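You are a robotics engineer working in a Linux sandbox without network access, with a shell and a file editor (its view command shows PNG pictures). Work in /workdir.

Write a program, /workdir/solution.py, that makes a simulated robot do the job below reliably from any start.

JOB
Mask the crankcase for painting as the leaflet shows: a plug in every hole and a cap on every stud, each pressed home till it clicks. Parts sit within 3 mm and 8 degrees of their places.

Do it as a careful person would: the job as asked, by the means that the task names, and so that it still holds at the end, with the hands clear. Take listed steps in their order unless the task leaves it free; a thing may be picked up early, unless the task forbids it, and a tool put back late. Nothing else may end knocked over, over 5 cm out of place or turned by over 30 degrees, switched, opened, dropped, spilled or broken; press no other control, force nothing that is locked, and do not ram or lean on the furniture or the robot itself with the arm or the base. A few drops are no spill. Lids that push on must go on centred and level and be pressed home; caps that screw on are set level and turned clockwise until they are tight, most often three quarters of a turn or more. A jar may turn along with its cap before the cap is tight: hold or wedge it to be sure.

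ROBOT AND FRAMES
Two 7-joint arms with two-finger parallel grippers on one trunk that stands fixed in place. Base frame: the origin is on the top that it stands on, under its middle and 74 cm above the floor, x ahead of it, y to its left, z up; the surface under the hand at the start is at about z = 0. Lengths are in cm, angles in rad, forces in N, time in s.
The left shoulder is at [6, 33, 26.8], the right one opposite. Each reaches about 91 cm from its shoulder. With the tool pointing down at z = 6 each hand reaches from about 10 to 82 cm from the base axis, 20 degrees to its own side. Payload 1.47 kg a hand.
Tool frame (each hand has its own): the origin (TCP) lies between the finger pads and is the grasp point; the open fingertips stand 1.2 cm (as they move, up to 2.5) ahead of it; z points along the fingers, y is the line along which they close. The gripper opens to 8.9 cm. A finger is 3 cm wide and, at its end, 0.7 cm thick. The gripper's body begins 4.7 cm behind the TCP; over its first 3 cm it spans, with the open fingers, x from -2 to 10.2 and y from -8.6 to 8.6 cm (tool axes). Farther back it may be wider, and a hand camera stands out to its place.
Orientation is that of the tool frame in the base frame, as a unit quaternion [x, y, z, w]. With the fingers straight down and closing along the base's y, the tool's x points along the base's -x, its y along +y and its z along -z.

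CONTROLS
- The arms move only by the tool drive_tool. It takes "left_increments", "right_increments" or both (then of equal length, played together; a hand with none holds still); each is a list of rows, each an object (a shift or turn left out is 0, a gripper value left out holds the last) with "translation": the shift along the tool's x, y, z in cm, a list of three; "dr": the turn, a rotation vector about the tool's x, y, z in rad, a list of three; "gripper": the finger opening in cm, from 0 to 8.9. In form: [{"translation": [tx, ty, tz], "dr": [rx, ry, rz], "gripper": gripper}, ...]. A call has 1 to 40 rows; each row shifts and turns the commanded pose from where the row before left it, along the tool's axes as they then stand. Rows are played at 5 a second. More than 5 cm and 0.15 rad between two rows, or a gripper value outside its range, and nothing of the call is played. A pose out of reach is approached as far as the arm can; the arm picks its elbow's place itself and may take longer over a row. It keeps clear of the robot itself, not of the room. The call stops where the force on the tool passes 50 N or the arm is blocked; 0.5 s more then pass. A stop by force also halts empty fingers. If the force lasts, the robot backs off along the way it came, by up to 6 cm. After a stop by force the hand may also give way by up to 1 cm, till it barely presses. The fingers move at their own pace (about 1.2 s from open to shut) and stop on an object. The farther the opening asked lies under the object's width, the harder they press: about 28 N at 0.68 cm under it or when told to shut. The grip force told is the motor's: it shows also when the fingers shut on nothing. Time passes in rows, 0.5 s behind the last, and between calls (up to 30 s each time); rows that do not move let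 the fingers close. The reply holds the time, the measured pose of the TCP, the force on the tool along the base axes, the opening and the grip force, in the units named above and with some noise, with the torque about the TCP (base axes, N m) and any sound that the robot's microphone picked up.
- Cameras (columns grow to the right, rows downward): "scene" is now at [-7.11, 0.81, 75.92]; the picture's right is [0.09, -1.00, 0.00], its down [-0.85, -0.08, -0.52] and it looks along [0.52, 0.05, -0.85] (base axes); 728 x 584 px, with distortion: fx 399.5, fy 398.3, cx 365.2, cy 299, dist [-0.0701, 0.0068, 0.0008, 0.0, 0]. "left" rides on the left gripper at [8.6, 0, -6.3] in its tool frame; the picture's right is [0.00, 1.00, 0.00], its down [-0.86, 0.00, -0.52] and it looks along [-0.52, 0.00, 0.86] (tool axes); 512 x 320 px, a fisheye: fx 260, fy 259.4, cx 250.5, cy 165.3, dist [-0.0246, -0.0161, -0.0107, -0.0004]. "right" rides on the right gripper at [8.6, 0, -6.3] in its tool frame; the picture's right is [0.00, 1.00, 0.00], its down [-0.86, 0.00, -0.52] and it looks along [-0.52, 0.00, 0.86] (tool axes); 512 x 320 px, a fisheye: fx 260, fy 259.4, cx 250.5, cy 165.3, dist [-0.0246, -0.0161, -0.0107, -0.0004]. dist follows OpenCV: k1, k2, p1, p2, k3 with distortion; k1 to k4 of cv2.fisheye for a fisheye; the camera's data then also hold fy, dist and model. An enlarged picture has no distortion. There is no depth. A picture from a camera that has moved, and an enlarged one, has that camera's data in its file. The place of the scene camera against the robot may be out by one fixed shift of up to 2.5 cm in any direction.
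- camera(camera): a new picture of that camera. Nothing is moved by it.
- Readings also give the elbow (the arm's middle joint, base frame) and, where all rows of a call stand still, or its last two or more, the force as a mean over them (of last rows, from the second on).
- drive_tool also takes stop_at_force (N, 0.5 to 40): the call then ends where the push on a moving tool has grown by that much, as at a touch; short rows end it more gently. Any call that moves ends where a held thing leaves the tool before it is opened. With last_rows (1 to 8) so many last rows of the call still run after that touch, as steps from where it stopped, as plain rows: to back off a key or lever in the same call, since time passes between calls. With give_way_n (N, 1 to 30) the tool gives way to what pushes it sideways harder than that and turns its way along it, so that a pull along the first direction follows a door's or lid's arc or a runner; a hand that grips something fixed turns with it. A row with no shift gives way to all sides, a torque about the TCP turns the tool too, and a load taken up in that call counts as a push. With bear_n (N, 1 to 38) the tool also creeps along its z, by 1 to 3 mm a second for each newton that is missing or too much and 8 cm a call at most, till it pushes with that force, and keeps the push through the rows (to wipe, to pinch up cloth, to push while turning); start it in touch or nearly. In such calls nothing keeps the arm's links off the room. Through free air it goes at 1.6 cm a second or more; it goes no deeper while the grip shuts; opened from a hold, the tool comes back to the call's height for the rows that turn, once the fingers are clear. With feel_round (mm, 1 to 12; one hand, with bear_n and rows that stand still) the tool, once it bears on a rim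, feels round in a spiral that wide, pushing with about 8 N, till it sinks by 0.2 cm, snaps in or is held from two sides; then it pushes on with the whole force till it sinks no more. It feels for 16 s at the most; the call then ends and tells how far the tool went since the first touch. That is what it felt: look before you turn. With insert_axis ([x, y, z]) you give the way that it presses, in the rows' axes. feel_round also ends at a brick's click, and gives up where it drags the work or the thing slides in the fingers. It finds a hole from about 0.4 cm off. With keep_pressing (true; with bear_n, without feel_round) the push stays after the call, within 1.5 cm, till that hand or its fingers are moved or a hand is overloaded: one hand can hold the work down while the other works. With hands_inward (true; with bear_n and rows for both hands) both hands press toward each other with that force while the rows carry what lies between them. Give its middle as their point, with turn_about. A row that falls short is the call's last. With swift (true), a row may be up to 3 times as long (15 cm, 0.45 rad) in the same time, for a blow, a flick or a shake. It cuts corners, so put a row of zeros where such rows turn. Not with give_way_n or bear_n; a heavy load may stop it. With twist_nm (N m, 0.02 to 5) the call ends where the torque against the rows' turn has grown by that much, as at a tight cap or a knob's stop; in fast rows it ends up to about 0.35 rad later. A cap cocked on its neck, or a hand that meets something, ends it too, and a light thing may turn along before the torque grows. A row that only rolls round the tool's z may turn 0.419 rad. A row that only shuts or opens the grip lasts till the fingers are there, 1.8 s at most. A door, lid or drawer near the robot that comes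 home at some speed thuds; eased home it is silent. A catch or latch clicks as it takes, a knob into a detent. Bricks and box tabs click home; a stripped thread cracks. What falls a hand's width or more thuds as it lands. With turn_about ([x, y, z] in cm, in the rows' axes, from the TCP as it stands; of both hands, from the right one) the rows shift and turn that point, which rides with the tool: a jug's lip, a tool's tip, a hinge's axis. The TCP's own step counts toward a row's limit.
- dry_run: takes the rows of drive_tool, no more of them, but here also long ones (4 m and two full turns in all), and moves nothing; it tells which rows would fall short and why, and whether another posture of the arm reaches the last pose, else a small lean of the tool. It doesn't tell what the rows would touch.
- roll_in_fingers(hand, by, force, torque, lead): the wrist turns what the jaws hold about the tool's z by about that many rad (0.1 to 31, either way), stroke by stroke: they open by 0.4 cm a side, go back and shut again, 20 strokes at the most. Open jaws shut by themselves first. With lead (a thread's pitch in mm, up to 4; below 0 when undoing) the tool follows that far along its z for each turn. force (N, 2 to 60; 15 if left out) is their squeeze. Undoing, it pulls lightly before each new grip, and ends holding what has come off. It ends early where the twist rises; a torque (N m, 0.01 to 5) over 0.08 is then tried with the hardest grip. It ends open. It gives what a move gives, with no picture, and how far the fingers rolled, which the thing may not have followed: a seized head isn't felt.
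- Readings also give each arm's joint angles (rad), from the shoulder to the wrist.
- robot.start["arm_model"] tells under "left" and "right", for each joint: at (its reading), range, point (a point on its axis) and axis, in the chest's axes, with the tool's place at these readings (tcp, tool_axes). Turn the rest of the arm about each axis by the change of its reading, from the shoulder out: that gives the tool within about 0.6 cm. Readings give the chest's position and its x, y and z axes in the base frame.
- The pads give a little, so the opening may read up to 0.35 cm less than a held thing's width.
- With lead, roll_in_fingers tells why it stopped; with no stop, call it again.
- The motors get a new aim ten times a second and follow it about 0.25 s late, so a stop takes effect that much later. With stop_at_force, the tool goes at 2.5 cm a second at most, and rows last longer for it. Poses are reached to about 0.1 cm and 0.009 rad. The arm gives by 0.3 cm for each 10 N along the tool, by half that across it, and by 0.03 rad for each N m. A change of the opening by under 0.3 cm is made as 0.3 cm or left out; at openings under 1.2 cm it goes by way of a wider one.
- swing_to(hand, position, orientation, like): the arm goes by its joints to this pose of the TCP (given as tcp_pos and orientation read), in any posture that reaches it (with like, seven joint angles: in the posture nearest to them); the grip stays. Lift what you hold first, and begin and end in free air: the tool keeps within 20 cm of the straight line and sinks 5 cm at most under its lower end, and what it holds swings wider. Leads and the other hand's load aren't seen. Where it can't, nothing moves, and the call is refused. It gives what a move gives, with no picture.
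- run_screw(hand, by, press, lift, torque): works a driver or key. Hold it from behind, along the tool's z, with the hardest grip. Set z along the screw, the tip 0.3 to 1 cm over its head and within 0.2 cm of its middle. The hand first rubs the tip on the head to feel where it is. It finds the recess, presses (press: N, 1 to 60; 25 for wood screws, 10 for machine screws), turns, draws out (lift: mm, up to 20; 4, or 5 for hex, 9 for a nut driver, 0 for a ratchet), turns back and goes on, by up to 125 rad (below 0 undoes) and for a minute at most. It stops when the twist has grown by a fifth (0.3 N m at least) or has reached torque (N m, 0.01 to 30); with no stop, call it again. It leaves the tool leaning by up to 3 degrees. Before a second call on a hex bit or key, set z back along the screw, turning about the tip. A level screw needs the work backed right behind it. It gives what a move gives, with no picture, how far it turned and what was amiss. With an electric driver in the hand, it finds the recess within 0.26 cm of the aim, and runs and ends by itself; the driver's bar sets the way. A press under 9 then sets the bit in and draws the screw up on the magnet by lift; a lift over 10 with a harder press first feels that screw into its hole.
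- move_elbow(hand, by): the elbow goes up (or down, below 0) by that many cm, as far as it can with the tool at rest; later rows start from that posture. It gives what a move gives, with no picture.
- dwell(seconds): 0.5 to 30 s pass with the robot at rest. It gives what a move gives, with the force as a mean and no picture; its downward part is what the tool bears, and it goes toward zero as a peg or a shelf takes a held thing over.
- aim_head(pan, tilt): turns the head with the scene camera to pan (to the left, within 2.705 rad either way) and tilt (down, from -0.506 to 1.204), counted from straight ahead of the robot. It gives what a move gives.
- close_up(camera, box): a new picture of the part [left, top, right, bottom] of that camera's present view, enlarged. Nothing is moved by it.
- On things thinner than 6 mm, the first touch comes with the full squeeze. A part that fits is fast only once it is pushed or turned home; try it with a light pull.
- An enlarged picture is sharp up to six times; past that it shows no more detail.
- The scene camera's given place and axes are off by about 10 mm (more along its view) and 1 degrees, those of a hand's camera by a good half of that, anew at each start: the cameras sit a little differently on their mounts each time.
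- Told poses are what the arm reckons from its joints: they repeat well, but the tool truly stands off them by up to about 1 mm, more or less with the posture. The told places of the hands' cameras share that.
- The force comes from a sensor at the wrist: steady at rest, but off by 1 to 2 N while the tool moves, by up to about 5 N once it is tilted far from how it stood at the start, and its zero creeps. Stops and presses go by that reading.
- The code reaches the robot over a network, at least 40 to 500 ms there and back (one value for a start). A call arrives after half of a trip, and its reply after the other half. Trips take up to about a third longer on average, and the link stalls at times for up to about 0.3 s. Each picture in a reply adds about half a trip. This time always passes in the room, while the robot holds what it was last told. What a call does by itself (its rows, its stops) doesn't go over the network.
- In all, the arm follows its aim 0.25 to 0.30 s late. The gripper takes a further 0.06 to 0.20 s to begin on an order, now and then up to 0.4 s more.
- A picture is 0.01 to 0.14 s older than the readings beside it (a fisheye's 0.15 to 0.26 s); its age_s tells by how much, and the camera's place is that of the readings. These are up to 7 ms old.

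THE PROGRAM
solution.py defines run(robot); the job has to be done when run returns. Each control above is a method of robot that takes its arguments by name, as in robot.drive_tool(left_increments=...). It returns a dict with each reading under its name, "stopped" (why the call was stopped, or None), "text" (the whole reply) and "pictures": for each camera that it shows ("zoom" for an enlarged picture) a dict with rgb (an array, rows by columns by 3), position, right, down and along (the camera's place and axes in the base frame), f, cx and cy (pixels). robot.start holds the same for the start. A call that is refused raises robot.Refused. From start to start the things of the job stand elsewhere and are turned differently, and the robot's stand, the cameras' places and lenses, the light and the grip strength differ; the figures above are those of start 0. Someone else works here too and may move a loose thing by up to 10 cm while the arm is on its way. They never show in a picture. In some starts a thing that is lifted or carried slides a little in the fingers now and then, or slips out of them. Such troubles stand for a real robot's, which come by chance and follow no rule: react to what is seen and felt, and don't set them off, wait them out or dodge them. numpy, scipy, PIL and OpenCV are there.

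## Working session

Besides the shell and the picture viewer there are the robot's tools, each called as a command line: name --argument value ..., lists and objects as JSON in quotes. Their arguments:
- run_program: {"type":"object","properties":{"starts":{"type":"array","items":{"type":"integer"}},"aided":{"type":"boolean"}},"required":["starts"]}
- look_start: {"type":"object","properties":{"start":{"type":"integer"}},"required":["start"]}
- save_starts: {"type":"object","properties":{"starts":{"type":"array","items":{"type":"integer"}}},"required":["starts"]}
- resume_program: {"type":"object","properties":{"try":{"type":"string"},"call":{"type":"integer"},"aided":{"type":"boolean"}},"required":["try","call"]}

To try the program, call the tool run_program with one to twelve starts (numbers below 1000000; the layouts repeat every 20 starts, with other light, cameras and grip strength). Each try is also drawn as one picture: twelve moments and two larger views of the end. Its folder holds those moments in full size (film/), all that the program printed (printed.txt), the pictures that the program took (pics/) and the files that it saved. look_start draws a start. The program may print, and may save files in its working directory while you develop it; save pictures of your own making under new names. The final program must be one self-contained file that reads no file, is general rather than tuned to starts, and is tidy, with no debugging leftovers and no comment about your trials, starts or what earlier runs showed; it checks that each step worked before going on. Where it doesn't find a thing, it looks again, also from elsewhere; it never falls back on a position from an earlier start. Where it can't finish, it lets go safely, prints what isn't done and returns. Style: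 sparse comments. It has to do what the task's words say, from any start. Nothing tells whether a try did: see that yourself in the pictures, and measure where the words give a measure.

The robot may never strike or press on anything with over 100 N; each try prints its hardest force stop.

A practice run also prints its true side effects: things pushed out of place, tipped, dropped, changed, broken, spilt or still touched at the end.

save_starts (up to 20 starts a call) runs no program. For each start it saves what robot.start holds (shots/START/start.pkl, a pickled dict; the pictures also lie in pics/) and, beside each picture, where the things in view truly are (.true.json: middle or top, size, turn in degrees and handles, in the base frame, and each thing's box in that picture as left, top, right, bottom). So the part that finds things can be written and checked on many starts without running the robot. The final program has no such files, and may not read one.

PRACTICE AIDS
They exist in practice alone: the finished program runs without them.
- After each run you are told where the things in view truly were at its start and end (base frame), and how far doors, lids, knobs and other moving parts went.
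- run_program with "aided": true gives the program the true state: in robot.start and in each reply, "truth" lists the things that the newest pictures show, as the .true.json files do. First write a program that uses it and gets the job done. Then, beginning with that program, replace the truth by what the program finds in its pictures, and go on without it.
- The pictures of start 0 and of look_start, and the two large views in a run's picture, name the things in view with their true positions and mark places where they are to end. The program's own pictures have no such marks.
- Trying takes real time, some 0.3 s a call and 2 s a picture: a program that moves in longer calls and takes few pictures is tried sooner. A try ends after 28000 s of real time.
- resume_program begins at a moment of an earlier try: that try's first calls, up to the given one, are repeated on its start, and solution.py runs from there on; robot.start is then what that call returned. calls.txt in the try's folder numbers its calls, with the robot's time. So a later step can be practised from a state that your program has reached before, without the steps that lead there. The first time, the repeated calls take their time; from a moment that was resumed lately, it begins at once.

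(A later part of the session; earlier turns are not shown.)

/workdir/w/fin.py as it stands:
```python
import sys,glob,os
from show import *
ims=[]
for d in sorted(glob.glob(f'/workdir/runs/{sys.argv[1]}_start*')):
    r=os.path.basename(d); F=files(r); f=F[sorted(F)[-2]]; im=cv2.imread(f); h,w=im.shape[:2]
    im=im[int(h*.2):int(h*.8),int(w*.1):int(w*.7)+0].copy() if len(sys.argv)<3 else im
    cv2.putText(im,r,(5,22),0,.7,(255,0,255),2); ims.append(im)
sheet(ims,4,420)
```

```bash
cd /workdir/src; cat dev.sh; wc -l *.py; cat x_debug.py
```

```text
#!/bin/bash
cd /workdir/src; cat a_geom.py b_arm.py c_motion.py d_things.py e_vision.py f_grasp.py g_station.py h_cell.py i_job.py > ../w/final.py
cat ../w/final.py x_debug.py > ../solution.py; python3 -m py_compile ../solution.py
   107 a_geom.py
   104 b_arm.py
   186 c_motion.py
    97 d_things.py
   297 e_vision.py
   168 f_grasp.py
    53 g_station.py
   304 h_cell.py
   342 i_job.py
    21 x1.py
    10 x2.py
    38 x3.py
    26 x_base.py
   119 x_debug.py
  1872 total


# ---- development only
import time, pickle, os, traceback
np.set_printoptions(precision=2, suppress=True, linewidth=250)
LOG = open('log.txt', 'w', buffering=1); T0 = time.time(); CALLS = [0]; TRUTH = [[]]; VIEWS = []
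def log(*a): print(f'[{CALLS[0]} {time.time()-T0:.0f}]', *a, file=LOG)
def pdesc(p):
    if p is None: return 'None'
    a = p.T[:3, 2]
    s = f'{p.kind.name} {p.middle} tilt {np.degrees(p.tilt):.0f} az {np.degrees(np.arctan2(a[1], a[0])):.0f} e {p.error if p.error is None else round(p.error,3)}'
    ts = [t for t in TRUTH[0] if t['name'] == p.kind.name]
    if ts:
        t = min(ts, key=lambda t: np.linalg.norm(t['centre'] - p.middle))
        s += f' | dtrue {p.middle - t["centre"]} tilt {t.get("tilt")}'
    return s
def odesc(o):
    a = o.G[:3, 2]
    return f'cost {o.cost:.2f} ang {np.degrees(np.arctan2(a[0], a[2])):.0f} G {o.G[:3,3]} w {o.width:.1f}/{o.opening:.1f} tool {o.tool[:3,3]} z {o.tool[:3,2]} q {o.q}'
class Proxy:
    def __init__(s, r): s.r = r; s.start = r.start; s.Refused = r.Refused
    def __getattr__(s, n):
        f = getattr(s.r, n)
        def g(**k):
            CALLS[0] += 1
            try: r = f(**k)
            except s.Refused as e: log('REFUSED', n, e); raise
            t = r.get('truth')
            if t and n == 'close_up': TRUTH[0] = t if isinstance(t, list) else t['things']
            heard = [l for l in r['text'].split('\n') if l and not l.startswith(('stopped in', 'stops so far', 'left j', 'right j', 'left_', 'right_', 'chest', 'head', 'clock', 'truth', 'zoom', 'picture'))] if n in ('drive_tool', 'swing_to', 'dwell') else []
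            if n == 'drive_tool':
                h = 'left' if 'left_increments' in k else 'right'
                log('  drive', h[0], len(k[h + '_increments']), {a: b for a, b in k.items() if 'incr' not in a and a != 'insert_axis'}, np.array(r[h + '_tcp_pos']), 'F', np.array(r[h + '_ft_force']), 'w', r[h + '_grip_width'], r[h + '_grasp_force'], (r['stopped'] or '')[:75], heard or '')
            elif r.get('stopped') or heard: log('  ', n, r['stopped'], heard)
            return r
        return g
def wrap(cls, name, pre=None, post=None):
    f = getattr(cls, name)
    def g(s, *a, **k):
        t = time.process_time()
        if pre: pre(s, *a)
        try: r = f(s, *a, **k)
        except Trouble as e: log(name, 'TROUBLE', e); raise
        if post: post(s, r, time.process_time() - t, *a)
        return r
    setattr(cls, name, g)
def save(job, *a):
    d = {k: v for k, v in job.__dict__.items() if k in ('case', 'board', 'half', 'leaflet', 'mount', 'lens', 'stages', 'setbacks', 'blanks')}
    d['hands'] = [(h.mount, h.case) for h in job.hands]
    d['parts'] = [[(KINDS.index(p.kind), p.T, p.error) for p in ps] for ps in (job.loose, job.seated)]
    d['open'] = [job.open_seats[k] for k in KINDS]
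    d['solids'] = [[(s.T, s.z0, s.z1, [c.cell_contents for c in s.plan.__closure__ or ()], s.plan.__qualname__) for s in ss] for ss in (job.floors, job.bounds)]
    pickle.dump(d, open(f'state_{CALLS[0]}.pkl', 'wb'))
def load(job, f):
    d = pickle.load(open(f, 'rb'))
    for h, (m, c) in zip(job.hands, d.pop('hands')): h.mount, h.case = m, c
    job.loose, job.seated = [[Part(KINDS[k], T, e) for k, T, e in ps] for ps in d.pop('parts')]
    job.open_seats = dict(zip(KINDS, d.pop('open')))
    fl, bo = [[box(T, c[1], c[0]) for T, z0, z1, c, n in ss if n.startswith('box') and not (z1 == CASE_FLOOR + 0.35)] for ss in d.pop('solids')]
    job.__dict__.update(d); job.snaps = len(job.seated); job.rack = fl[2:]; job.bounds = bo; job.move_case(np.eye(4)); job.last_view = job.overviews()[1]
    job.bounds = job.find_walls() + bo[-1:]
wrap(Job, 'fill_one', lambda s, k: log('==== fill', k.name, 'clock', s.state['clock']))
wrap(Cell, 'calibrate_hand', None, lambda s, r, t, h: log('calibrated', h.side, h.case[:3, 3], rotvec(h.case) * 100, h.mount[:3, 3], f'{t:.1f}s'))
wrap(Cell, 'set_up', None, lambda s, r, t: log('set up', s.board[:2, 3], s.half, s.mount[:3, 3], s.floors[-1].T[:3, 3], f'{t:.1f}s'))
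wrap(Cell, 'survey', None, lambda s, r, t: (save(s), log('survey', f'{t:.1f}s', ' '.join(f'{p.kind.name[:2]}({p.middle[0]:.1f},{p.middle[1]:.1f})' for p in s.loose))))
wrap(Cell, 'inspect', None, lambda s, r, t, h, k, p: log('inspect', h.side, p, f'{t:.1f}s', pdesc(r[0]), r[1], *['\n      ' + pdesc(x) for x in s.loose if x.error is not None and x is not r[0]]))
wrap(Job, 'plan', None, lambda s, r, t, *a: log('plan', 'ROUGH' if a[2].slack > 1 else '', f'{t:.1f}s', *(['\n      ' + odesc(o) for o in r] if r else ['none'])))
wrap(Job, 'slide_plan', None, lambda s, r, t, *a: log('slide plan', f'{t:.1f}s', r and (r[1][:3, 3], r[1][:3, 2], r[2])))
_carry = Job.carry
def carry(s, hand, move, goal):
    _carry(s, hand, move, goal)
    if TRUTH[0] and np.ndim(goal) == 1:
        T = hand.pose @ hand.held.T
        close_up(hand.robot, hand.side, hand.lens, hand.pose @ hand.seat, hand.mount, apply(T, hand.held.kind.middle), 6)
        log('HELD', pdesc(Part(hand.held.kind, T)))
Job.carry = carry
_fc = follow_case
def follow_case(a, b, case):
    r = _fc(a, b, case); d = inverse(case) @ r; log(f'FOLLOW {d[0,3]:.3f} {d[1,3]:.3f} {rotvec(d)[2]*10:.3f}', 'SAME' if r is case else ''); return r
_sc = shows_colour
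def shows_colour(v, p):
    r = _sc(v, p)
    if not r: log('MISSING', pdesc(p))
    return r
wrap(Job, 'insert', lambda s, h, w: log('insert level', (w.tool @ w.G @ inverse(h.held.T))[:3, 3]))
_rw = right_way_round
def right_way_round(cap, view):
    r = _rw(cap, view); mouth = end_on(cap, view.T[:3, 3]) > 0
    disc = grid(*[np.arange(-0.45, 0.46, 0.05)] * 2, [CAP.length * mouth])
    discs = disc[np.hypot(disc[:, 0], disc[:, 1]) < 0.45] + np.arange(-0.2, 0.21, 0.04)[:, None, None] * Z
    dark, light = np.percentile(sample(view.grey, view.project(apply(cap.T, discs))), (5, 95), axis=1)
    log(f'MOUTH end_on {end_on(cap, view.T[:3, 3]):.2f} even {(dark/light).max():.2f} flipped {not r}'); return r
wrap(Job, 'nudge_plan', None, lambda s, r, t, *a: log('nudge plan', f'{t:.1f}s', r and (r[1][:3, 3], r[1][:3, 2], r[1][:3, 0], r[2])))
wrap(Hand, 'travel', None, lambda s, r, t, *q: log('  travel', s.side[0], s.pose[:3, 3], f'{t:.1f}s'))
_fit = fit_part
def fit_part(kind, T, views, *a, **k):
    r = _fit(kind, T, views, *a, **k)
    if len(views) == 1: log('  single fit', pdesc(r), 'moved', r.middle - apply(T, kind.middle))
    return r
_fr = fit_rack
def fit_rack(views, T):
    r = _fr(views, T); log('RACK', len(views), r and (r[0].T[:3, 3], (r[0].T - T)[:3, 3], rotvec(r[0].T)[2] - rotvec(T)[2])); return r
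wrap(Job, 'press', lambda s, h, p: log('PRESS', pdesc(p)), lambda s, r, t, *a: log('PRESSED', r))
_te = table_end
def table_end(view, T):
    r = _te(view, T); log('WALL', round(r, 1)); return r
_run = run
def run(robot):
    try:
        if os.path.exists('/workdir/resume.txt'):
            f = open('/workdir/resume.txt').read().strip()
            CALLS[0] = int(f.split('_')[-1][:-4]) - 2
            Job.set_up = lambda s: load(s, f)
            first = pickle.load(open('/workdir/shots/%s/start.pkl' % f.split('start')[1].split('/')[0], 'rb'))
            robot.start = {**first, **robot.dwell(seconds=0.5), 'pictures': first['pictures'], 'arm_model': first['arm_model']}
        if os.path.exists('/workdir/hook.py'): exec(open('/workdir/hook.py').read(), globals())
        _run(Proxy(robot))
    except Exception: log(traceback.format_exc()); raise
    log('END')
```

```bash
cd /workdir; grep -n -A25 "TROUBLE" runs/032_start87/log.txt | cut -c1-220 | head -90; cd w; python3 fin.py 032
```

```text
381:[513 367] travel TROUBLE stopped (left hand): the held thing left the tool; the commanded pose is now the measured one
382:[513 367] fill_one TROUBLE stopped (left hand): the held thing left the tool; the commanded pose is now the measured one
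383-[514 368]   drive l 2 {} [44.12 14.85 16.35] F [-0.1  0.8 -0.2] w 3.0 0.0  
384-[516 369]   travel l [19.64 35.11 48.75] 0.0s
385-[519 372] FOLLOW -0.002 -0.000 0.001 
386-[519 372] survey 0.4s st(35.3,-42.4) st(32.0,-39.7) st(38.5,-24.0) wi(47.3,-35.2) st(43.8,-3.6) la(32.1,-32.6) me(28.9,36.6) sm(45.4,13.2) la(36.4,-19.0) me(46.5,30.5)
387-[519 372] ==== fill small plug clock 743.4
388-[522 373]   travel r [45.36  9.66 11.83] 0.0s
389-[526 376]   travel r [49.37  6.47 10.58] 0.0s
390-[528 377] inspect right [45.37 13.22  2.1 ] 0.9s small plug [45.49 13.09  1.9 ] tilt 90 az -80 e 0.01 True
391-[528 377] plan  0.0s none
392-[528 378] plan  0.6s 
393-      cost 0.89 ang -105 G [0.31 0.   2.43] w 1.4/2.6 tool [45.46 13.41  4.17] z [-0.05  0.25 -0.97] q [ 0.59  0.55  0.25  1.79  0.14  0.68 -1.05] 
394-      cost 4.47 ang -105 G [0.31 0.   2.43] w 1.4/2.6 tool [ 20.24 -15.2    4.17] z [ 0.13 -0.22 -0.97] q [ 1.71 -0.62 -0.7   2.91 -0.71  1.04  2.65]
395-[529 379]   drive r 2 {} [49.34  6.46 10.6 ] F [0.1 0.5 0.3] w 2.56 0.1  
396-[530 379]   travel r [45.5  13.35  8.72] 0.0s
397-[532 381]   single fit small plug [45.5  13.08  1.9 ] tilt 90 az -80 e 0.005 moved [ 0. -0.  0.]
398-[533 381]   drive r 2 {'stop_at_force': 8} [45.51 13.4   6.14] F [-0.2  0.4  0.4] w 2.56 0.0  
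399-[534 382]   drive r 7 {'stop_at_force': 5} [45.46 13.35  4.13] F [-0.5  0.4  0.3] w 2.56 0.1  
400-[535 382]   drive r 2 {} [45.46 13.34  4.12] F [-0.4  0.3  0.3] w 1.32 27.6  
401-[536 383]   drive r 2 {'stop_at_force': 9} [45.49 13.32  6.17] F [-0.4  0.2  0.4] w 1.32 28.0  
402-[537 384]   drive r 2 {} [45.51 13.35  8.74] F [-0.4  0.4  0.3] w 1.32 27.7  
403-[540 388]   travel r [ 20.23 -15.26   8.66] 0.0s
404-[541 389]   drive r 3 {'stop_at_force': 4} [ 20.28 -15.25   5.19] F [0.4 0.7 0.3] w 1.32 27.5  
405-[542 391]   drive r 12 {'stop_at_force': 3} [ 20.27 -15.25   4.12] F [0.5 0.8 1.1] w 1.32 28.2 stopped in row 12 (right hand): the force on the tool changed by as much as 
406-[543 392]   drive r 1 {} [ 20.26 -15.25   4.12] F [0.3 0.8 1.2] w 1.32 27.9  
407-[544 393]   drive r 2 {} [ 20.26 -15.25   4.11] F [0.5 0.8 0.3] w 2.65 0.2  
```

```bash
cd /workdir; cat w/final.py | sed -n 1,560p
```

```text
"""Masks a crankcase: plugs in its holes and caps on its studs, in the leaflet's order."""
from contextlib import suppress
from functools import cache

import cv2
import numpy as np
from scipy.ndimage import gaussian_filter, map_coordinates
from scipy.optimize import least_squares
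from scipy.spatial.transform import Rotation

# Lengths are in cm, poses are 4x4 matrices in the base frame.
X, Y, Z = np.eye(3)
BOARD_TOP = 1.2
BOSS_TOP = 4.8


class Trouble(Exception):
    """A step did not work; the job may go on with another try."""


def unit(v):
    v = np.asarray(v, float)
    return v / np.maximum(np.linalg.norm(v, axis=-1, keepdims=True), 1e-9)


def pose(position=(0, 0, 0), turn=(0, 0, 0)):
    T = np.eye(4)
    T[:3, :3] = Rotation.from_rotvec(turn).as_matrix()
    T[:3, 3] = position
    return T


def frame(position, z, x):
    z = unit(z)
    y = unit(np.cross(z, x))
    T = np.eye(4)
    T[:3] = np.column_stack([np.cross(y, z), y, z, position])
    return T


def apply(T, points):
    return points @ np.swapaxes(T[..., :3, :3], -1, -2) + (T[:3, 3] if T.ndim == 2 else T[..., None, :3, 3])


def inverse(T):
    return np.linalg.inv(T)


def raised(T, height):
    return pose(Z * height) @ T


def rotvec(T):
    return Rotation.from_matrix(T[..., :3, :3]).as_rotvec()


def angle_between(a, b):
    return np.arccos(np.clip((unit(a) * unit(b)).sum(-1), -1, 1))


def heading(angle):
    return np.array([np.cos(angle), np.sin(angle), 0.0])


def grid(*axes):
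    return np.stack(np.meshgrid(*axes, indexing='ij'), -1).reshape(-1, len(axes))


def beyond(a, b):
    """Distance from a region, given the signed distances from two bounds that cross."""
    return np.hypot(np.maximum(a, 0), np.maximum(b, 0)) + np.minimum(np.maximum(a, b), 0)


class Solid:
    """A prism from z0 to z1 in the frame T; plan gives the signed distance from its cross-section."""

    def __init__(self, T, plan, z0, z1):
        self.T, self.plan, self.z0, self.z1 = T, plan, z0, z1

    def distance(self, points):
        x, y, z = np.moveaxis((points - self.T[:3, 3]) @ self.T[:3, :3], -1, 0)
        return beyond(self.plan(x, y), np.maximum(self.z0 - z, z - self.z1))


def box(T, low, high):
    return Solid(T, lambda x, y: beyond(np.maximum(low[0] - x, x - high[0]), np.maximum(low[1] - y, y - high[1])),
                 low[2], high[2])


def cylinder(T, radius, z0, z1, bore=-1e3):
    return Solid(T, lambda x, y: np.maximum(np.hypot(x, y) - radius, bore - np.hypot(x, y)), z0, z1)


def clearance(solids, centres, radii, limit=3.0):
    """The least gap between the solids and each set of balls; centres is (sets, balls, 3)."""
    if not len(centres):
        return np.zeros(0)
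    middles = (centres.max(0) + centres.min(0)) / 2
    reach = np.linalg.norm(centres.max(0) - middles, axis=1) + radii + limit
    gaps = np.full(len(centres), limit)
    for solid in solids:
        near = solid.distance(middles) < reach
        if near.any():
            gaps = np.minimum(gaps, (solid.distance(centres[:, near]) - radii[near]).min(1))
    return gaps


# The right arm as balls (link, x, y, z, radius) about its shoulder, all joints at zero; the left is its mirror image.
ARM_BALLS = np.array([
    (0, 0, 0, -22, 7), (0, 0, 0, -14, 6), (1, 0, 0, -7, 5.5), (1, 0, 0, 0, 5.8), (2, 0, 7.5, 0, 5.7),
    (2, 0, 7.5, 6, 5.5), (2, 0, 7.5, 11.5, 5.7), (2, 0, 0, 11.5, 5.5), (2, 0, 0, 17, 5.2), (3, 0, 1, 23, 5),
    (3, 2.5, 2.5, 27, 5), (3, 5.25, 2.5, 29.3, 5.5), (3, 5.25, -2.5, 29.3, 5.2), (4, 5.25, -6.7, 29.3, 5.7),
    (4, 1.5, -6.5, 34, 5.4), (4, -2.5, -6.5, 39, 5.4), (4, -2.5, 0.5, 38.5, 5.4), (4, -2.5, 0, 44, 5.2),
    (4, -2.5, -3.5, 45, 5), (5, -2.5, 0, 50, 5), (5, -2.5, -4.5, 54.5, 3.8), (5, -2.5, -6.5, 59, 3.6),
    (5, -2.5, -5, 63.55, 4.8), (6, -2.5, 1.5, 63.55, 5.2), (6, -10.1, 0.5, 63, 5.4), (6, -10.1, 0, 69.5, 4.6)])
# The gripper's body, camera and fittings as balls (x, y, z, radius) in the tool frame.
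BODY_BALLS = np.array(
    [(x, y, -5.8, 1.25) for x in (-1.3, 1.3) for y in (-4.1, -1.4, 1.4, 4.1)]
    + [(0, y, z, r) for y in (-2.2, 2.2) for z, r in ((-8.3, 3.4), (-12.3, 3.9))]
    + [(9, 0, -8.2, 2.6), (6, 0, -10.5, 1.3), (-4.2, 0, -9.6, 2), (-4.2, 0, -11.2, 2), (0, -5.5, -16.5, 1.5)])
PAD = 1.5


def fingertip(width):
    return np.sqrt(30.25 - (width / 2 - 0.9) ** 2) - 2.99


def hand_balls(width, fine=False):
    """The hand at this opening as (x, y, z, radius); fine gives the fingers as points of their surface."""
    tip, y = fingertip(width), width / 2
    corner = np.array([0, np.interp(width, (0, 3.2, 8.9), (4.7, 6, 8)),
                       np.interp(width, (0, 3.2, 8.9), (-4, -4.8, -7)), 1.25])
    joint = np.array([0, y + 1.1, tip - 4.6, 1.15])
    side = [joint + (corner - joint) * s for s in (0, 0.33, 0.67, 1)] + [(corner + (0, 4, -9, 1.25)) / 2]
    if fine:
        xs = np.linspace(-1.55, 1.55, 9)
        side += [*grid(xs, (y, y + 0.35, y + 0.7), [tip], [0]),
                 *grid(xs[::2], (y, y + 0.7), tip - np.array([0.4, 0.8, 1.3, 1.9, 2.6, 3.4, 4.2]), [0]),
                 *grid((-0.85, 0, 0.85), [y + 1.35], tip - np.array([0.9, 1.6, 2.4, 3.2]), [0])]
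    else:
        side += [*grid((-0.8, 0.8), [y + 0.5], tip - np.array([0.7, 2, 3.3]), [1.1])]
    return np.vstack([side, np.array(side) * (1, -1, 1, 1), BODY_BALLS])


class Arm:
    """Kinematics and body of one arm; joint angles come as rows, many postures at once."""

    def __init__(self, start, side):
        model, axes = start['arm_model'][side], np.array(start['chest axes'])
        self.side, self.sign = side, 1 if side == 'right' else -1
        self.at, self.limits = np.array(model['at']), np.array(model['range']) + (0.12, -0.12)
        self.points = np.array(model['point']) @ axes + start['chest position']
        self.axes = unit(np.array(model['axis']) @ axes)
        tool_axes = np.array(model['tool_axes']) @ axes
        self.tool_at = frame(np.array(model['tcp']) @ axes + start['chest position'], tool_axes[2], tool_axes[0])
        self.twists = np.zeros((7, 4, 4))
        self.twists[:, :3, :3] = np.cross(np.eye(3), self.axes[:, None])
        self.twists[:, :3, 3] = np.cross(self.points, self.axes)
        self.link = ARM_BALLS[:, 0].astype(int)
        upright = np.c_[ARM_BALLS[:, 1:4] * (1, self.sign, 1) + self.points[0], np.ones(len(self.link))]
        self.centres = inverse(self.links(np.zeros((1, 7)))[0, self.link]) @ upright[..., None]

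    def links(self, q):
        angle = (q - self.at)[..., None, None]
        steps = np.eye(4) + np.sin(angle) * self.twists + (1 - np.cos(angle)) * (self.twists @ self.twists)
        chain = [np.broadcast_to(np.eye(4), (len(q), 4, 4))]
        for i in range(7):
            chain.append(chain[-1] @ steps[:, i])
        return np.stack(chain, 1)

    def tool(self, q):
        return self.links(q)[:, 7] @ self.tool_at

    def balls(self, q, hand):
        links = self.links(q)
        arm = (links[:, self.link] @ self.centres)[..., :3, 0]
        centres = np.concatenate([arm, apply(links[:, 7] @ self.tool_at, hand[:, :3])], 1)
        return centres, np.r_[ARM_BALLS[:, 4], hand[:, 3]]

    def solve(self, targets, q, steps=25):
        """Postures for the targets from the guesses q, the third joint kept; also which of them are valid."""
        q = np.array(q, float)
        for _ in range(steps):
            links = self.links(q)
            tools = links[:, 7] @ self.tool_at
            error = np.c_[(targets[:, :3, 3] - tools[:, :3, 3]) / 30, rotvec(targets @ inverse(tools))]
            if np.abs(error).max() < 1e-5:
                break
            axes = (links[:, :7, :3, :3] @ self.axes[..., None])[..., 0]
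            pivots = (links[:, :7, :3, :3] @ self.points[..., None])[..., 0] + links[:, :7, :3, 3]
            J = np.concatenate([np.cross(axes, tools[:, None, :3, 3] - pivots) / 30, axes], 2)
            J[:, 2] = 0
            change = (J @ np.linalg.solve(J.transpose(0, 2, 1) @ J + 1e-3 * np.eye(6), error[..., None]))[..., 0]
            q += change * np.minimum(1, 0.6 / np.maximum(np.abs(change).max(1, keepdims=True), 1e-9))
        q = (q + np.pi) % (2 * np.pi) - np.pi
        inside = ((q > self.limits[:, 0]) & (q < self.limits[:, 1])).all(1)
        return q, inside & (np.abs(error).max(1) < 1e-3) & (q[:, 3] > 0.6) & (q[:, 3] < 2.95) & (q[:, 5] > 0.2)

    def postures(self, targets):
        """Valid postures for the targets, with the index of the target of each."""
        rows = grid(np.arange(len(targets)), (-1.2, -0.7, -0.25, 0.25, 0.7), (-1.6, 0, 1.6))
        index = rows[:, 0].astype(int)
        away = targets[index, :3, 3] - 20 * targets[index, :3, 2] - self.points[0]
        q = np.tile([0, -0.1, 0, 1.8, 0, 1.2, 0], (len(rows), 1))
        q[:, 0] = self.sign * np.arctan2(away[:, 1], away[:, 0]) - rows[:, 1]
        q[:, 2], q[:, 4] = rows[:, 1], rows[:, 2]
        q, valid = self.solve(targets[index], q)
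        _, first = np.unique(np.c_[index, q.round(1)][valid], axis=0, return_index=True)
        return q[valid][first], index[valid][first]


class Hand(Arm):
    """One arm with its planning and its moves."""

    def __init__(self, job, side):
        super().__init__(job.robot.start, side)
        self.job, self.robot = job, job.robot
        self.rng = np.random.default_rng(1)
        self.aim = self.pose
        self.held, self.load = None, np.zeros((0, 4))
        self.lens = self.robot.camera(camera=side)['pictures'][side]
        self.seat = inverse(self.pose) @ frame(self.lens['position'], self.lens['along'], self.lens['right'])
        self.mount, self.case = np.eye(4), None

    def reading(self, name):
        return np.array(self.job.state[f'{self.side}_{name}'])

    @property
    def q(self):
        return self.reading('joint angles')

    @property
    def force(self):
        return self.reading('ft_force')

    @property
    def width(self):
        return float(np.clip(self.reading('grip_width'), 0, 8.9))

    @property
    def pose(self):
        return pose(self.reading('tcp_pos'), Rotation.from_quat(self.reading('orientation')).as_rotvec())

    def hold(self, part):
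        """Notes the part in the fingers, with its pose in the tool frame, or None."""
        self.held = part
        self.load = np.array([(*part.middle, np.hypot(part.kind.radius, 1))] if part else np.zeros((0, 4)))

    def shape(self):
        return np.vstack([hand_balls(self.width), self.load])

    def room(self, q, hand=None, solids=None):
        """The least gap of each posture to the room, the other arm and itself."""
        centres, radii = self.balls(q, self.shape() if hand is None else hand)
        link = np.r_[self.link, np.full(len(radii) - len(self.link), 7)]
        other = self.job.other(self)
        others, other_radii = other.balls(other.q[None], other.shape())
        solids = self.job.solids() if solids is None else solids
        gaps = [clearance(solids, centres[:, link > 1], radii[link > 1])]
        for a, b, rb in ((link > 1, others, other_radii + 2), (link > 4, centres[:, link < 3], radii[link < 3]),
                         (link == 7, centres[:, link == 4], radii[link == 4])):
            squares = ((centres[:, a] ** 2).sum(2)[:, :, None] + (b ** 2).sum(2)[:, None]
                       - 2 * centres[:, a] @ b.transpose(0, 2, 1))
            gaps.append((np.sqrt(np.maximum(squares, 0)) - radii[a, None] - rb).min((1, 2)))
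        return np.minimum.reduce(gaps)

    def strain(self, q, travel=0.12):
        """How awkward each posture is."""
        edge = np.minimum(q - self.limits[:, 0], self.limits[:, 1] - q).min(1)
        return (3 * np.maximum(0.35 - edge, 0) + 4 * np.maximum(0.5 - q[:, 5], 0) + 0.3 * np.abs(q[:, 2])
                + 2 * np.maximum(1 - q[:, 3], 0) + 0.15 * np.abs(q[:, 4]) + travel * np.abs(q - self.q).sum(1))

    def route(self, goal, direct=True):
        """Postures that lead to the goal through free air, or None."""
        start, solids = self.q, self.job.solids()
        ends = self.room(np.array([start, goal]), solids=solids)

        def advance(a, b):
            """The posture up to which the way from a to b is free."""
            q = np.linspace(a, b, int(np.abs(a - b).max() / 0.04) + 3)
            need = np.minimum.reduce([np.full(len(q), 2.0), ends[0] - 0.15 + 4 * np.abs(q - start).max(1),
                                      ends[1] - 0.15 + 4 * np.abs(q - goal).max(1)])
            for first in range(0, len(q), 20):
                blocked = np.flatnonzero(self.room(q[first:first + 20], solids=solids) < need[first:first + 20])
                if len(blocked):
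                    return q[max(first + blocked[0] - 3, 0)]
            return b

        def nearest(tree, q):
            return min(tree, key=lambda path: np.abs(path[-1] - q).sum())

        if direct and advance(start, goal) is goal:
            return [goal]
        trees = [[[start]], [[goal]]]
        for n in range(500):
            near, far = trees[n % 2], trees[1 - n % 2]
            share = self.rng.uniform(0, 1, 7 if n % 4 > 1 else 1)
            via = np.clip(start + (goal - start) * share + self.rng.normal(0, 0.12 + n / 600, 7), *self.limits.T)
            via[5] = max(via[5], 0.4)
            path = nearest(near, via)
            via = advance(path[-1], via)
            if np.abs(via - path[-1]).max() < 0.1:
                continue
            near.append(path + [via])
            back = nearest(far, via)
            if advance(back[-1], via) is via:
                whole = (near[-1] + back[::-1])[::-1 if n % 2 else 1]
                short = [0] if direct else [0, 1]
                while short[-1] < len(whole) - 1:
                    short.append(next(i for i in range(len(whole) - 1, short[-1], -1)
                                      if i == short[-1] + 1 or advance(whole[short[-1]], whole[i]) is whole[i]))
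                return [whole[i] for i in short[1:]]
        return None

    def travel(self, goal, path=None):
        for attempt in range(5):
            path = path or self.route(goal, attempt < 2)
            if path is None:
                raise Trouble('no free way')
            if all(self.swing(q) for q in path):
                return
            path = None
        raise Trouble('the arm does not follow its way')

    def swing(self, goal):
        """Goes straight by the joints, in short stages; tells whether the arm kept to them."""
        start = self.q
        stages = int(np.ceil((np.abs(goal - start) / (0.6, 0.5, 0.6, 0.6, 0.9, 0.8, 1.6)).max() + 1e-6))
        for q in np.linspace(start, goal, stages + 1)[1:]:
            target = self.tool(q[None])[0]
            try:
                self.job.note(self.robot.swing_to(hand=self.side, position=target[:3, 3].tolist(), like=q.tolist(),
                                                  orientation=Rotation.from_matrix(target[:3, :3]).as_quat().tolist()))
            except self.robot.Refused:
                return False
            self.aim = target
            if self.job.state['stopped']:
                self.aim = self.pose
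                raise Trouble(self.job.state['stopped'])
            planned, real = self.balls(np.array([q, self.q]), self.load[:0])[0][:, self.link > 2]
            if np.abs(planned - real).max() > 3:
                return False
        return True

    def reach(self, targets, costs=0.0, margin=1.5):
        """Goes to the best of these poses; gives its index."""
        targets = np.array(targets)
        q, index = self.postures(targets)
        if len(q):
            gaps = self.room(q)
            cost = self.strain(q) + (np.zeros(len(targets)) + costs)[index] + 0.5 * (3 - gaps)
            for i in [i for i in np.argsort(cost) if gaps[i] > margin][:4]:
                path = self.route(q[i])
                if path:
                    self.travel(q[i], path)
                    return index[i]
        raise Trouble('out of reach')

    def drive(self, rows, **options):
        try:
            self.job.note(self.robot.drive_tool(**{f'{self.side}_increments': rows}, **options))
        except self.robot.Refused as refusal:
            self.aim = self.pose
            raise Trouble(refusal) from None
        if self.job.state['stopped'] or 'bear_n' in options:
            self.aim = self.pose
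        return self.job.state

    def line(self, target, step=1.5, slow=0.0, **options):
        """Moves the tool straight to the target, the last slow cm gently; gives why it stopped, if it did."""
        change = inverse(self.aim) @ target
        shift, turn = change[:3, 3], rotvec(change)
        length = np.linalg.norm(shift)
        share = max(1 - slow / max(length, 1e-6), 0) if slow else 1
        fast = int(np.ceil(share * max(length / step, np.linalg.norm(turn) / 0.1, 1e-6)))
        gentle = int(np.ceil((1 - share) * max(length, np.linalg.norm(turn) * 2) / 0.1))
        marks = np.r_[np.linspace(0, share, min(fast, 12) + 1), np.linspace(share, 1, min(gentle, 28) + 1)[1:]]
        rows = [{'translation': (shift @ pose(turn=turn * a)[:3, :3] * (b - a)).tolist(),
                 'dr': (turn * (b - a)).tolist()} for a, b in zip(marks, marks[1:])]
        self.aim = target.copy()
        return self.drive(rows, **options)['stopped']

    def grip(self, opening):
        self.drive([{'gripper': float(np.clip(opening, 0, 8.9))}, {}])

    def look(self, point, size):
        """A view by the hand's camera of about that many cm round the point."""
        self.job.note(self.robot.dwell(seconds=0.5))
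        return close_up(self.robot, self.side, self.lens, self.pose @ self.seat, self.mount, point, size)

    def sighting(self, point, distance, yaw, ahead=0.3, aside=0.0, lean=0.0):
        """The pose from which the camera sees the point at these angles from the tool's z."""
        T = frame(point, -Z, heading(yaw)) @ pose(turn=Y * lean)
        ray = unit([-np.tan(ahead), np.tan(aside), 1])
        return T @ pose(-distance * ray - self.seat[:3, 3])


class Kind:
    """A sort of part. Its frame has z from the top to the end that goes in; pieces are (z, radius) profiles."""

    def __init__(self, name, pieces, colour, seats, seat_height):
        self.name, self.pieces, self.colour = name, [np.array(p, float) for p in pieces], colour
        self.seats, self.seat_height = np.array(seats, float), seat_height
        self.length = pieces[-1][-1][0]
        self.radius = max(p[:, 1].max() for p in self.pieces)
        self.grip_length, self.grip_radius = self.pieces[0].max(0)
        self.middle = Z * self.length / 2
        self.lying = np.pi / 2 + np.arctan((self.radius - self.grip_radius) / 1.5)
        # The tilts at which it may be set down, with their costs: a flanged plug settles on its foot, others lie.
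        self.rests = ([(0, 0), (0.45, 0.8), (0.85, 2), (self.lying, 6)] if len(pieces) > 2
                      else [(self.lying, 0), (2.15, 3)])
        angles = np.linspace(0, 2 * np.pi, 48, endpoint=False)
        self.rings = [np.array([(r * np.cos(a), r * np.sin(a), z) for z, r in p for a in angles]) for p in pieces]
        self.surface = np.vstack(self.rings)[::3]

    def tinge(self, a, b):
        """Like the colour's test, but true also where glare pales it."""
        return self.colour(a, b) | self.colour(1.4 * a, 1.4 * b) | self.colour(1.9 * a, 1.9 * b)

    def solids(self, T):
        return [cylinder(T, p[:, 1].max(), p[0, 0], p[-1, 0]) for p in self.pieces]

    def resting(self, point, tilt, towards):
        """The pose with the middle over the point and the lowest edge at its height."""
        T = frame(point, -Z, towards) @ pose(turn=Y * tilt) @ pose(-self.middle)
        return raised(T, point[2] - apply(T, self.surface)[:, 2].min())


def flanged(flange, foot):
    return [[(0, 0.65), (0.1, 0.75), (1.6, 0.75)], [(1.6, flange), (1.9, flange)],
            [(1.9, foot), (2.53, foot), (2.8, foot - 0.12)]]


# A colour is a test on log(red / green) and log(green / blue). Seats are counted from the crankcase's widest bore.
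SMALL = Kind('small plug', [[(0, 0.6), (0.1, 0.7), (1.6, 0.7)], [(1.6, 0.39), (2.25, 0.39), (2.5, 0.28)]],
             lambda a, b: (a > 0.55) & (b < 0.5 * a),
             [(7.7, 0), (6.5, -12.2), (2.95, -17.99), (-2.95, -17.99), (-6.5, -12.2), (-7.7, 0), (-3.85, 6.67),
              (3.85, 6.67)], 6.4)
MEDIUM = Kind('medium plug', flanged(1.2, 0.85), lambda a, b: (a < -0.3) & (b > 0.1), [(2.6, -14), (-3.8, -8.6)], 6.7)
LARGE = Kind('large plug', flanged(1.7, 1.38), lambda a, b: (a + b < -0.42) & (b < -0.2),
             [(2.2, -8.6), (-2.2, -13.8)], 6.7)
WIDE = Kind('wide plug', flanged(2.3, 1.95), lambda a, b: (a > 0.42) & (b > 0.5) & (b > 0.6 * a) & (a + b > 1.15),
            [(0, 0)], 6.7)
CAP = Kind('stud cap', [[(0, 0.61), (0.15, 0.75), (2.45, 0.75), (2.5, 0.71)]],
           lambda a, b: (a > -0.1) & (a < 0.42) & (b > 0.62) & (b > 0.25 + 1.6 * a),
           [(3.65, 2.55), (3.65, -2.55), (-3.65, 2.55), (-3.65, -2.55)], 7.3)
KINDS = (SMALL, MEDIUM, LARGE, WIDE, CAP)
# Each hole as (x, y, radius, outer radius of its boss).
HOLES = np.array([(*seat, *radii) for kind, radii in zip(KINDS, ((0.44, 0.93), (0.9, 1.35), (1.43, 1.86), (2, 2.46)))
                  for seat in kind.seats])
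CASE_FLOOR = 3.7
RACK_TOP = 2.2
RACK_HOLES = grid((-6, -2, 2, 6), (-2, 2), [0.46], [1.0])
STUD_TOP = 6.8


def case_outline(x, y):
    return np.hypot(x, y - np.clip(y, -12.2, 0)) - np.interp(y, (-12.2, 0), (6.5, 7.7))


def case_solids(T):
    solids = [Solid(T, lambda x, y: case_outline(x, y) - 0.1, 0, CASE_FLOOR),
              Solid(T, lambda x, y: np.abs(case_outline(x, y) + 0.2) - 0.35, 0, BOSS_TOP - 0.35),
              box(T, (-7, -0.15, 0), (7, 0.15, CASE_FLOOR + 0.35)),
              box(T, (-0.15, -5.5, 0), (0.15, 7, CASE_FLOOR + 0.35))]
    solids += [cylinder(T @ pose((x, y, 0)), outer, 0, BOSS_TOP, inner) for x, y, inner, outer in HOLES]
    return solids + [cylinder(T @ pose((x, y, 0)), radius, 0, top)
                     for x, y in CAP.seats for radius, top in ((0.85, BOSS_TOP), (0.4, STUD_TOP))]


class Part:
    """A part as it was seen; error tells how well it fitted, and is None for a mere patch of its colour."""

    def __init__(self, kind, T, error=None):
        self.kind, self.T, self.error = kind, T, error

    @property
    def middle(self):
        return apply(self.T, self.kind.middle)

    @property
    def tilt(self):
        return angle_between(self.T[:3, 2], -Z)

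    @property
    def reversed(self):
        return self.T @ pose(2 * self.kind.middle, X * np.pi)

    def solids(self):
        if self.error is None:
            return [cylinder(pose(self.middle), self.kind.radius + 0.8, -5, 1.8)]
        return self.kind.solids(self.T)


def sample(image, pixels):
    return map_coordinates(image, [pixels[..., 1], pixels[..., 0]], order=1, mode='nearest')


def nudged(T, change):
    return T @ pose(change[:3], change[3:])


class View:
    """An undistorted picture of a point; mount is the camera's true pose in its told one."""

    def __init__(self, picture, mount, point):
        self.rgb, self.point = picture['rgb'].astype(np.float32), point
        self.told = frame(picture['position'], picture['along'], picture['right'])
        self.T = self.told @ mount
        self.f, self.centre = picture['f'], np.array([picture['cx'], picture['cy']])
        self.grey = cv2.GaussianBlur(self.rgb.mean(2), (0, 0), 0.8)
        logs = np.log(cv2.GaussianBlur(self.rgb, (0, 0), 0.9) + 4)
        self.ratios = logs[..., 0] - logs[..., 1], logs[..., 1] - logs[..., 2]
        self.fields = {}

    def project(self, points, T=None):
        T = self.T if T is None else T
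        local = (points - T[:3, 3]) @ T[:3, :3]
        return local[..., :2] / np.maximum(local[..., 2:], 0.1) * self.f + self.centre

    def scale(self, point):
        """Pixels to the cm at that point."""
        return self.f / max((point - self.T[:3, 3]) @ self.T[:3, 2], 0.1)

    def shows(self, pixels, border=2):
        return ((pixels > border) & (pixels < np.array(self.grey.shape[::-1]) - 1 - border)).all(-1)

    def sees(self, points, screens):
        """Which of the points are in the picture and not behind one of these solids."""
        rays = points[:, None] + unit(self.T[:3, 3] - points)[:, None] * np.arange(0.2, 3.5, 0.2)[:, None]
        return self.shows(self.project(points)) & (clearance(screens, rays, np.zeros(rays.shape[1]), 0.1) > 0)

    def coloured(self, test):
        """Where the colour passes the test, allowing for red that the camera has clipped."""
        a, b = self.ratios
        return (test(a, b) | (self.rgb[..., 0] > 244) & test(a + 0.15, b)).astype(np.uint8)

    def mask(self, kind):
        """Where the kind's colour is, with the paler pixels that no edge parts from it."""
        a, b = self.ratios
        sure = cv2.erode(self.coloured(kind.colour), np.ones((3, 3)), iterations=2)
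        maybe = cv2.dilate(self.coloured(kind.tinge), np.ones((3, 3)))
        far = signed_distance(sure) > max(kind.radius + 0.5, 1.5 * kind.radius) * self.scale(self.point)
        marks = np.where(sure, 2, (maybe == 0) | far).astype(np.int32)
        hues = np.dstack([80 * a + 110, 80 * b + 110, 15 * np.log(self.grey + 4)]).clip(0, 255).astype(np.uint8)
        marks = cv2.watershed(cv2.copyMakeBorder(hues, 1, 1, 1, 1, cv2.BORDER_REPLICATE), np.pad(marks, 1))
        return (marks[1:-1, 1:-1] == 2).astype(np.uint8)

    def field(self, kind):
        """Each pixel's distance from the edge of the kind's colour, below zero inside."""
        if kind not in self.fields:
            mask = self.mask(kind)
            blobs = [c for c in cv2.findContours(mask, cv2.RETR_EXTERNAL, cv2.CHAIN_APPROX_NONE)[0] if len(c) > 12]
            mask = cv2.drawContours(mask * 0, blobs, -1, 1, cv2.FILLED)
            field = signed_distance(mask)
            if blobs:
                # The true edge lies where the colour is half way between that inside and that outside.
                inner, outer = (cv2.GaussianBlur(self.rgb * zone[..., None], (0, 0), 2.5)
                                / (cv2.GaussianBlur(zone.astype(np.float32), (0, 0), 2.5)[..., None] + 1e-6)
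                                for zone in ((field < -2.5) & (field > -5), (field > 1.5) & (field < 4)))
```

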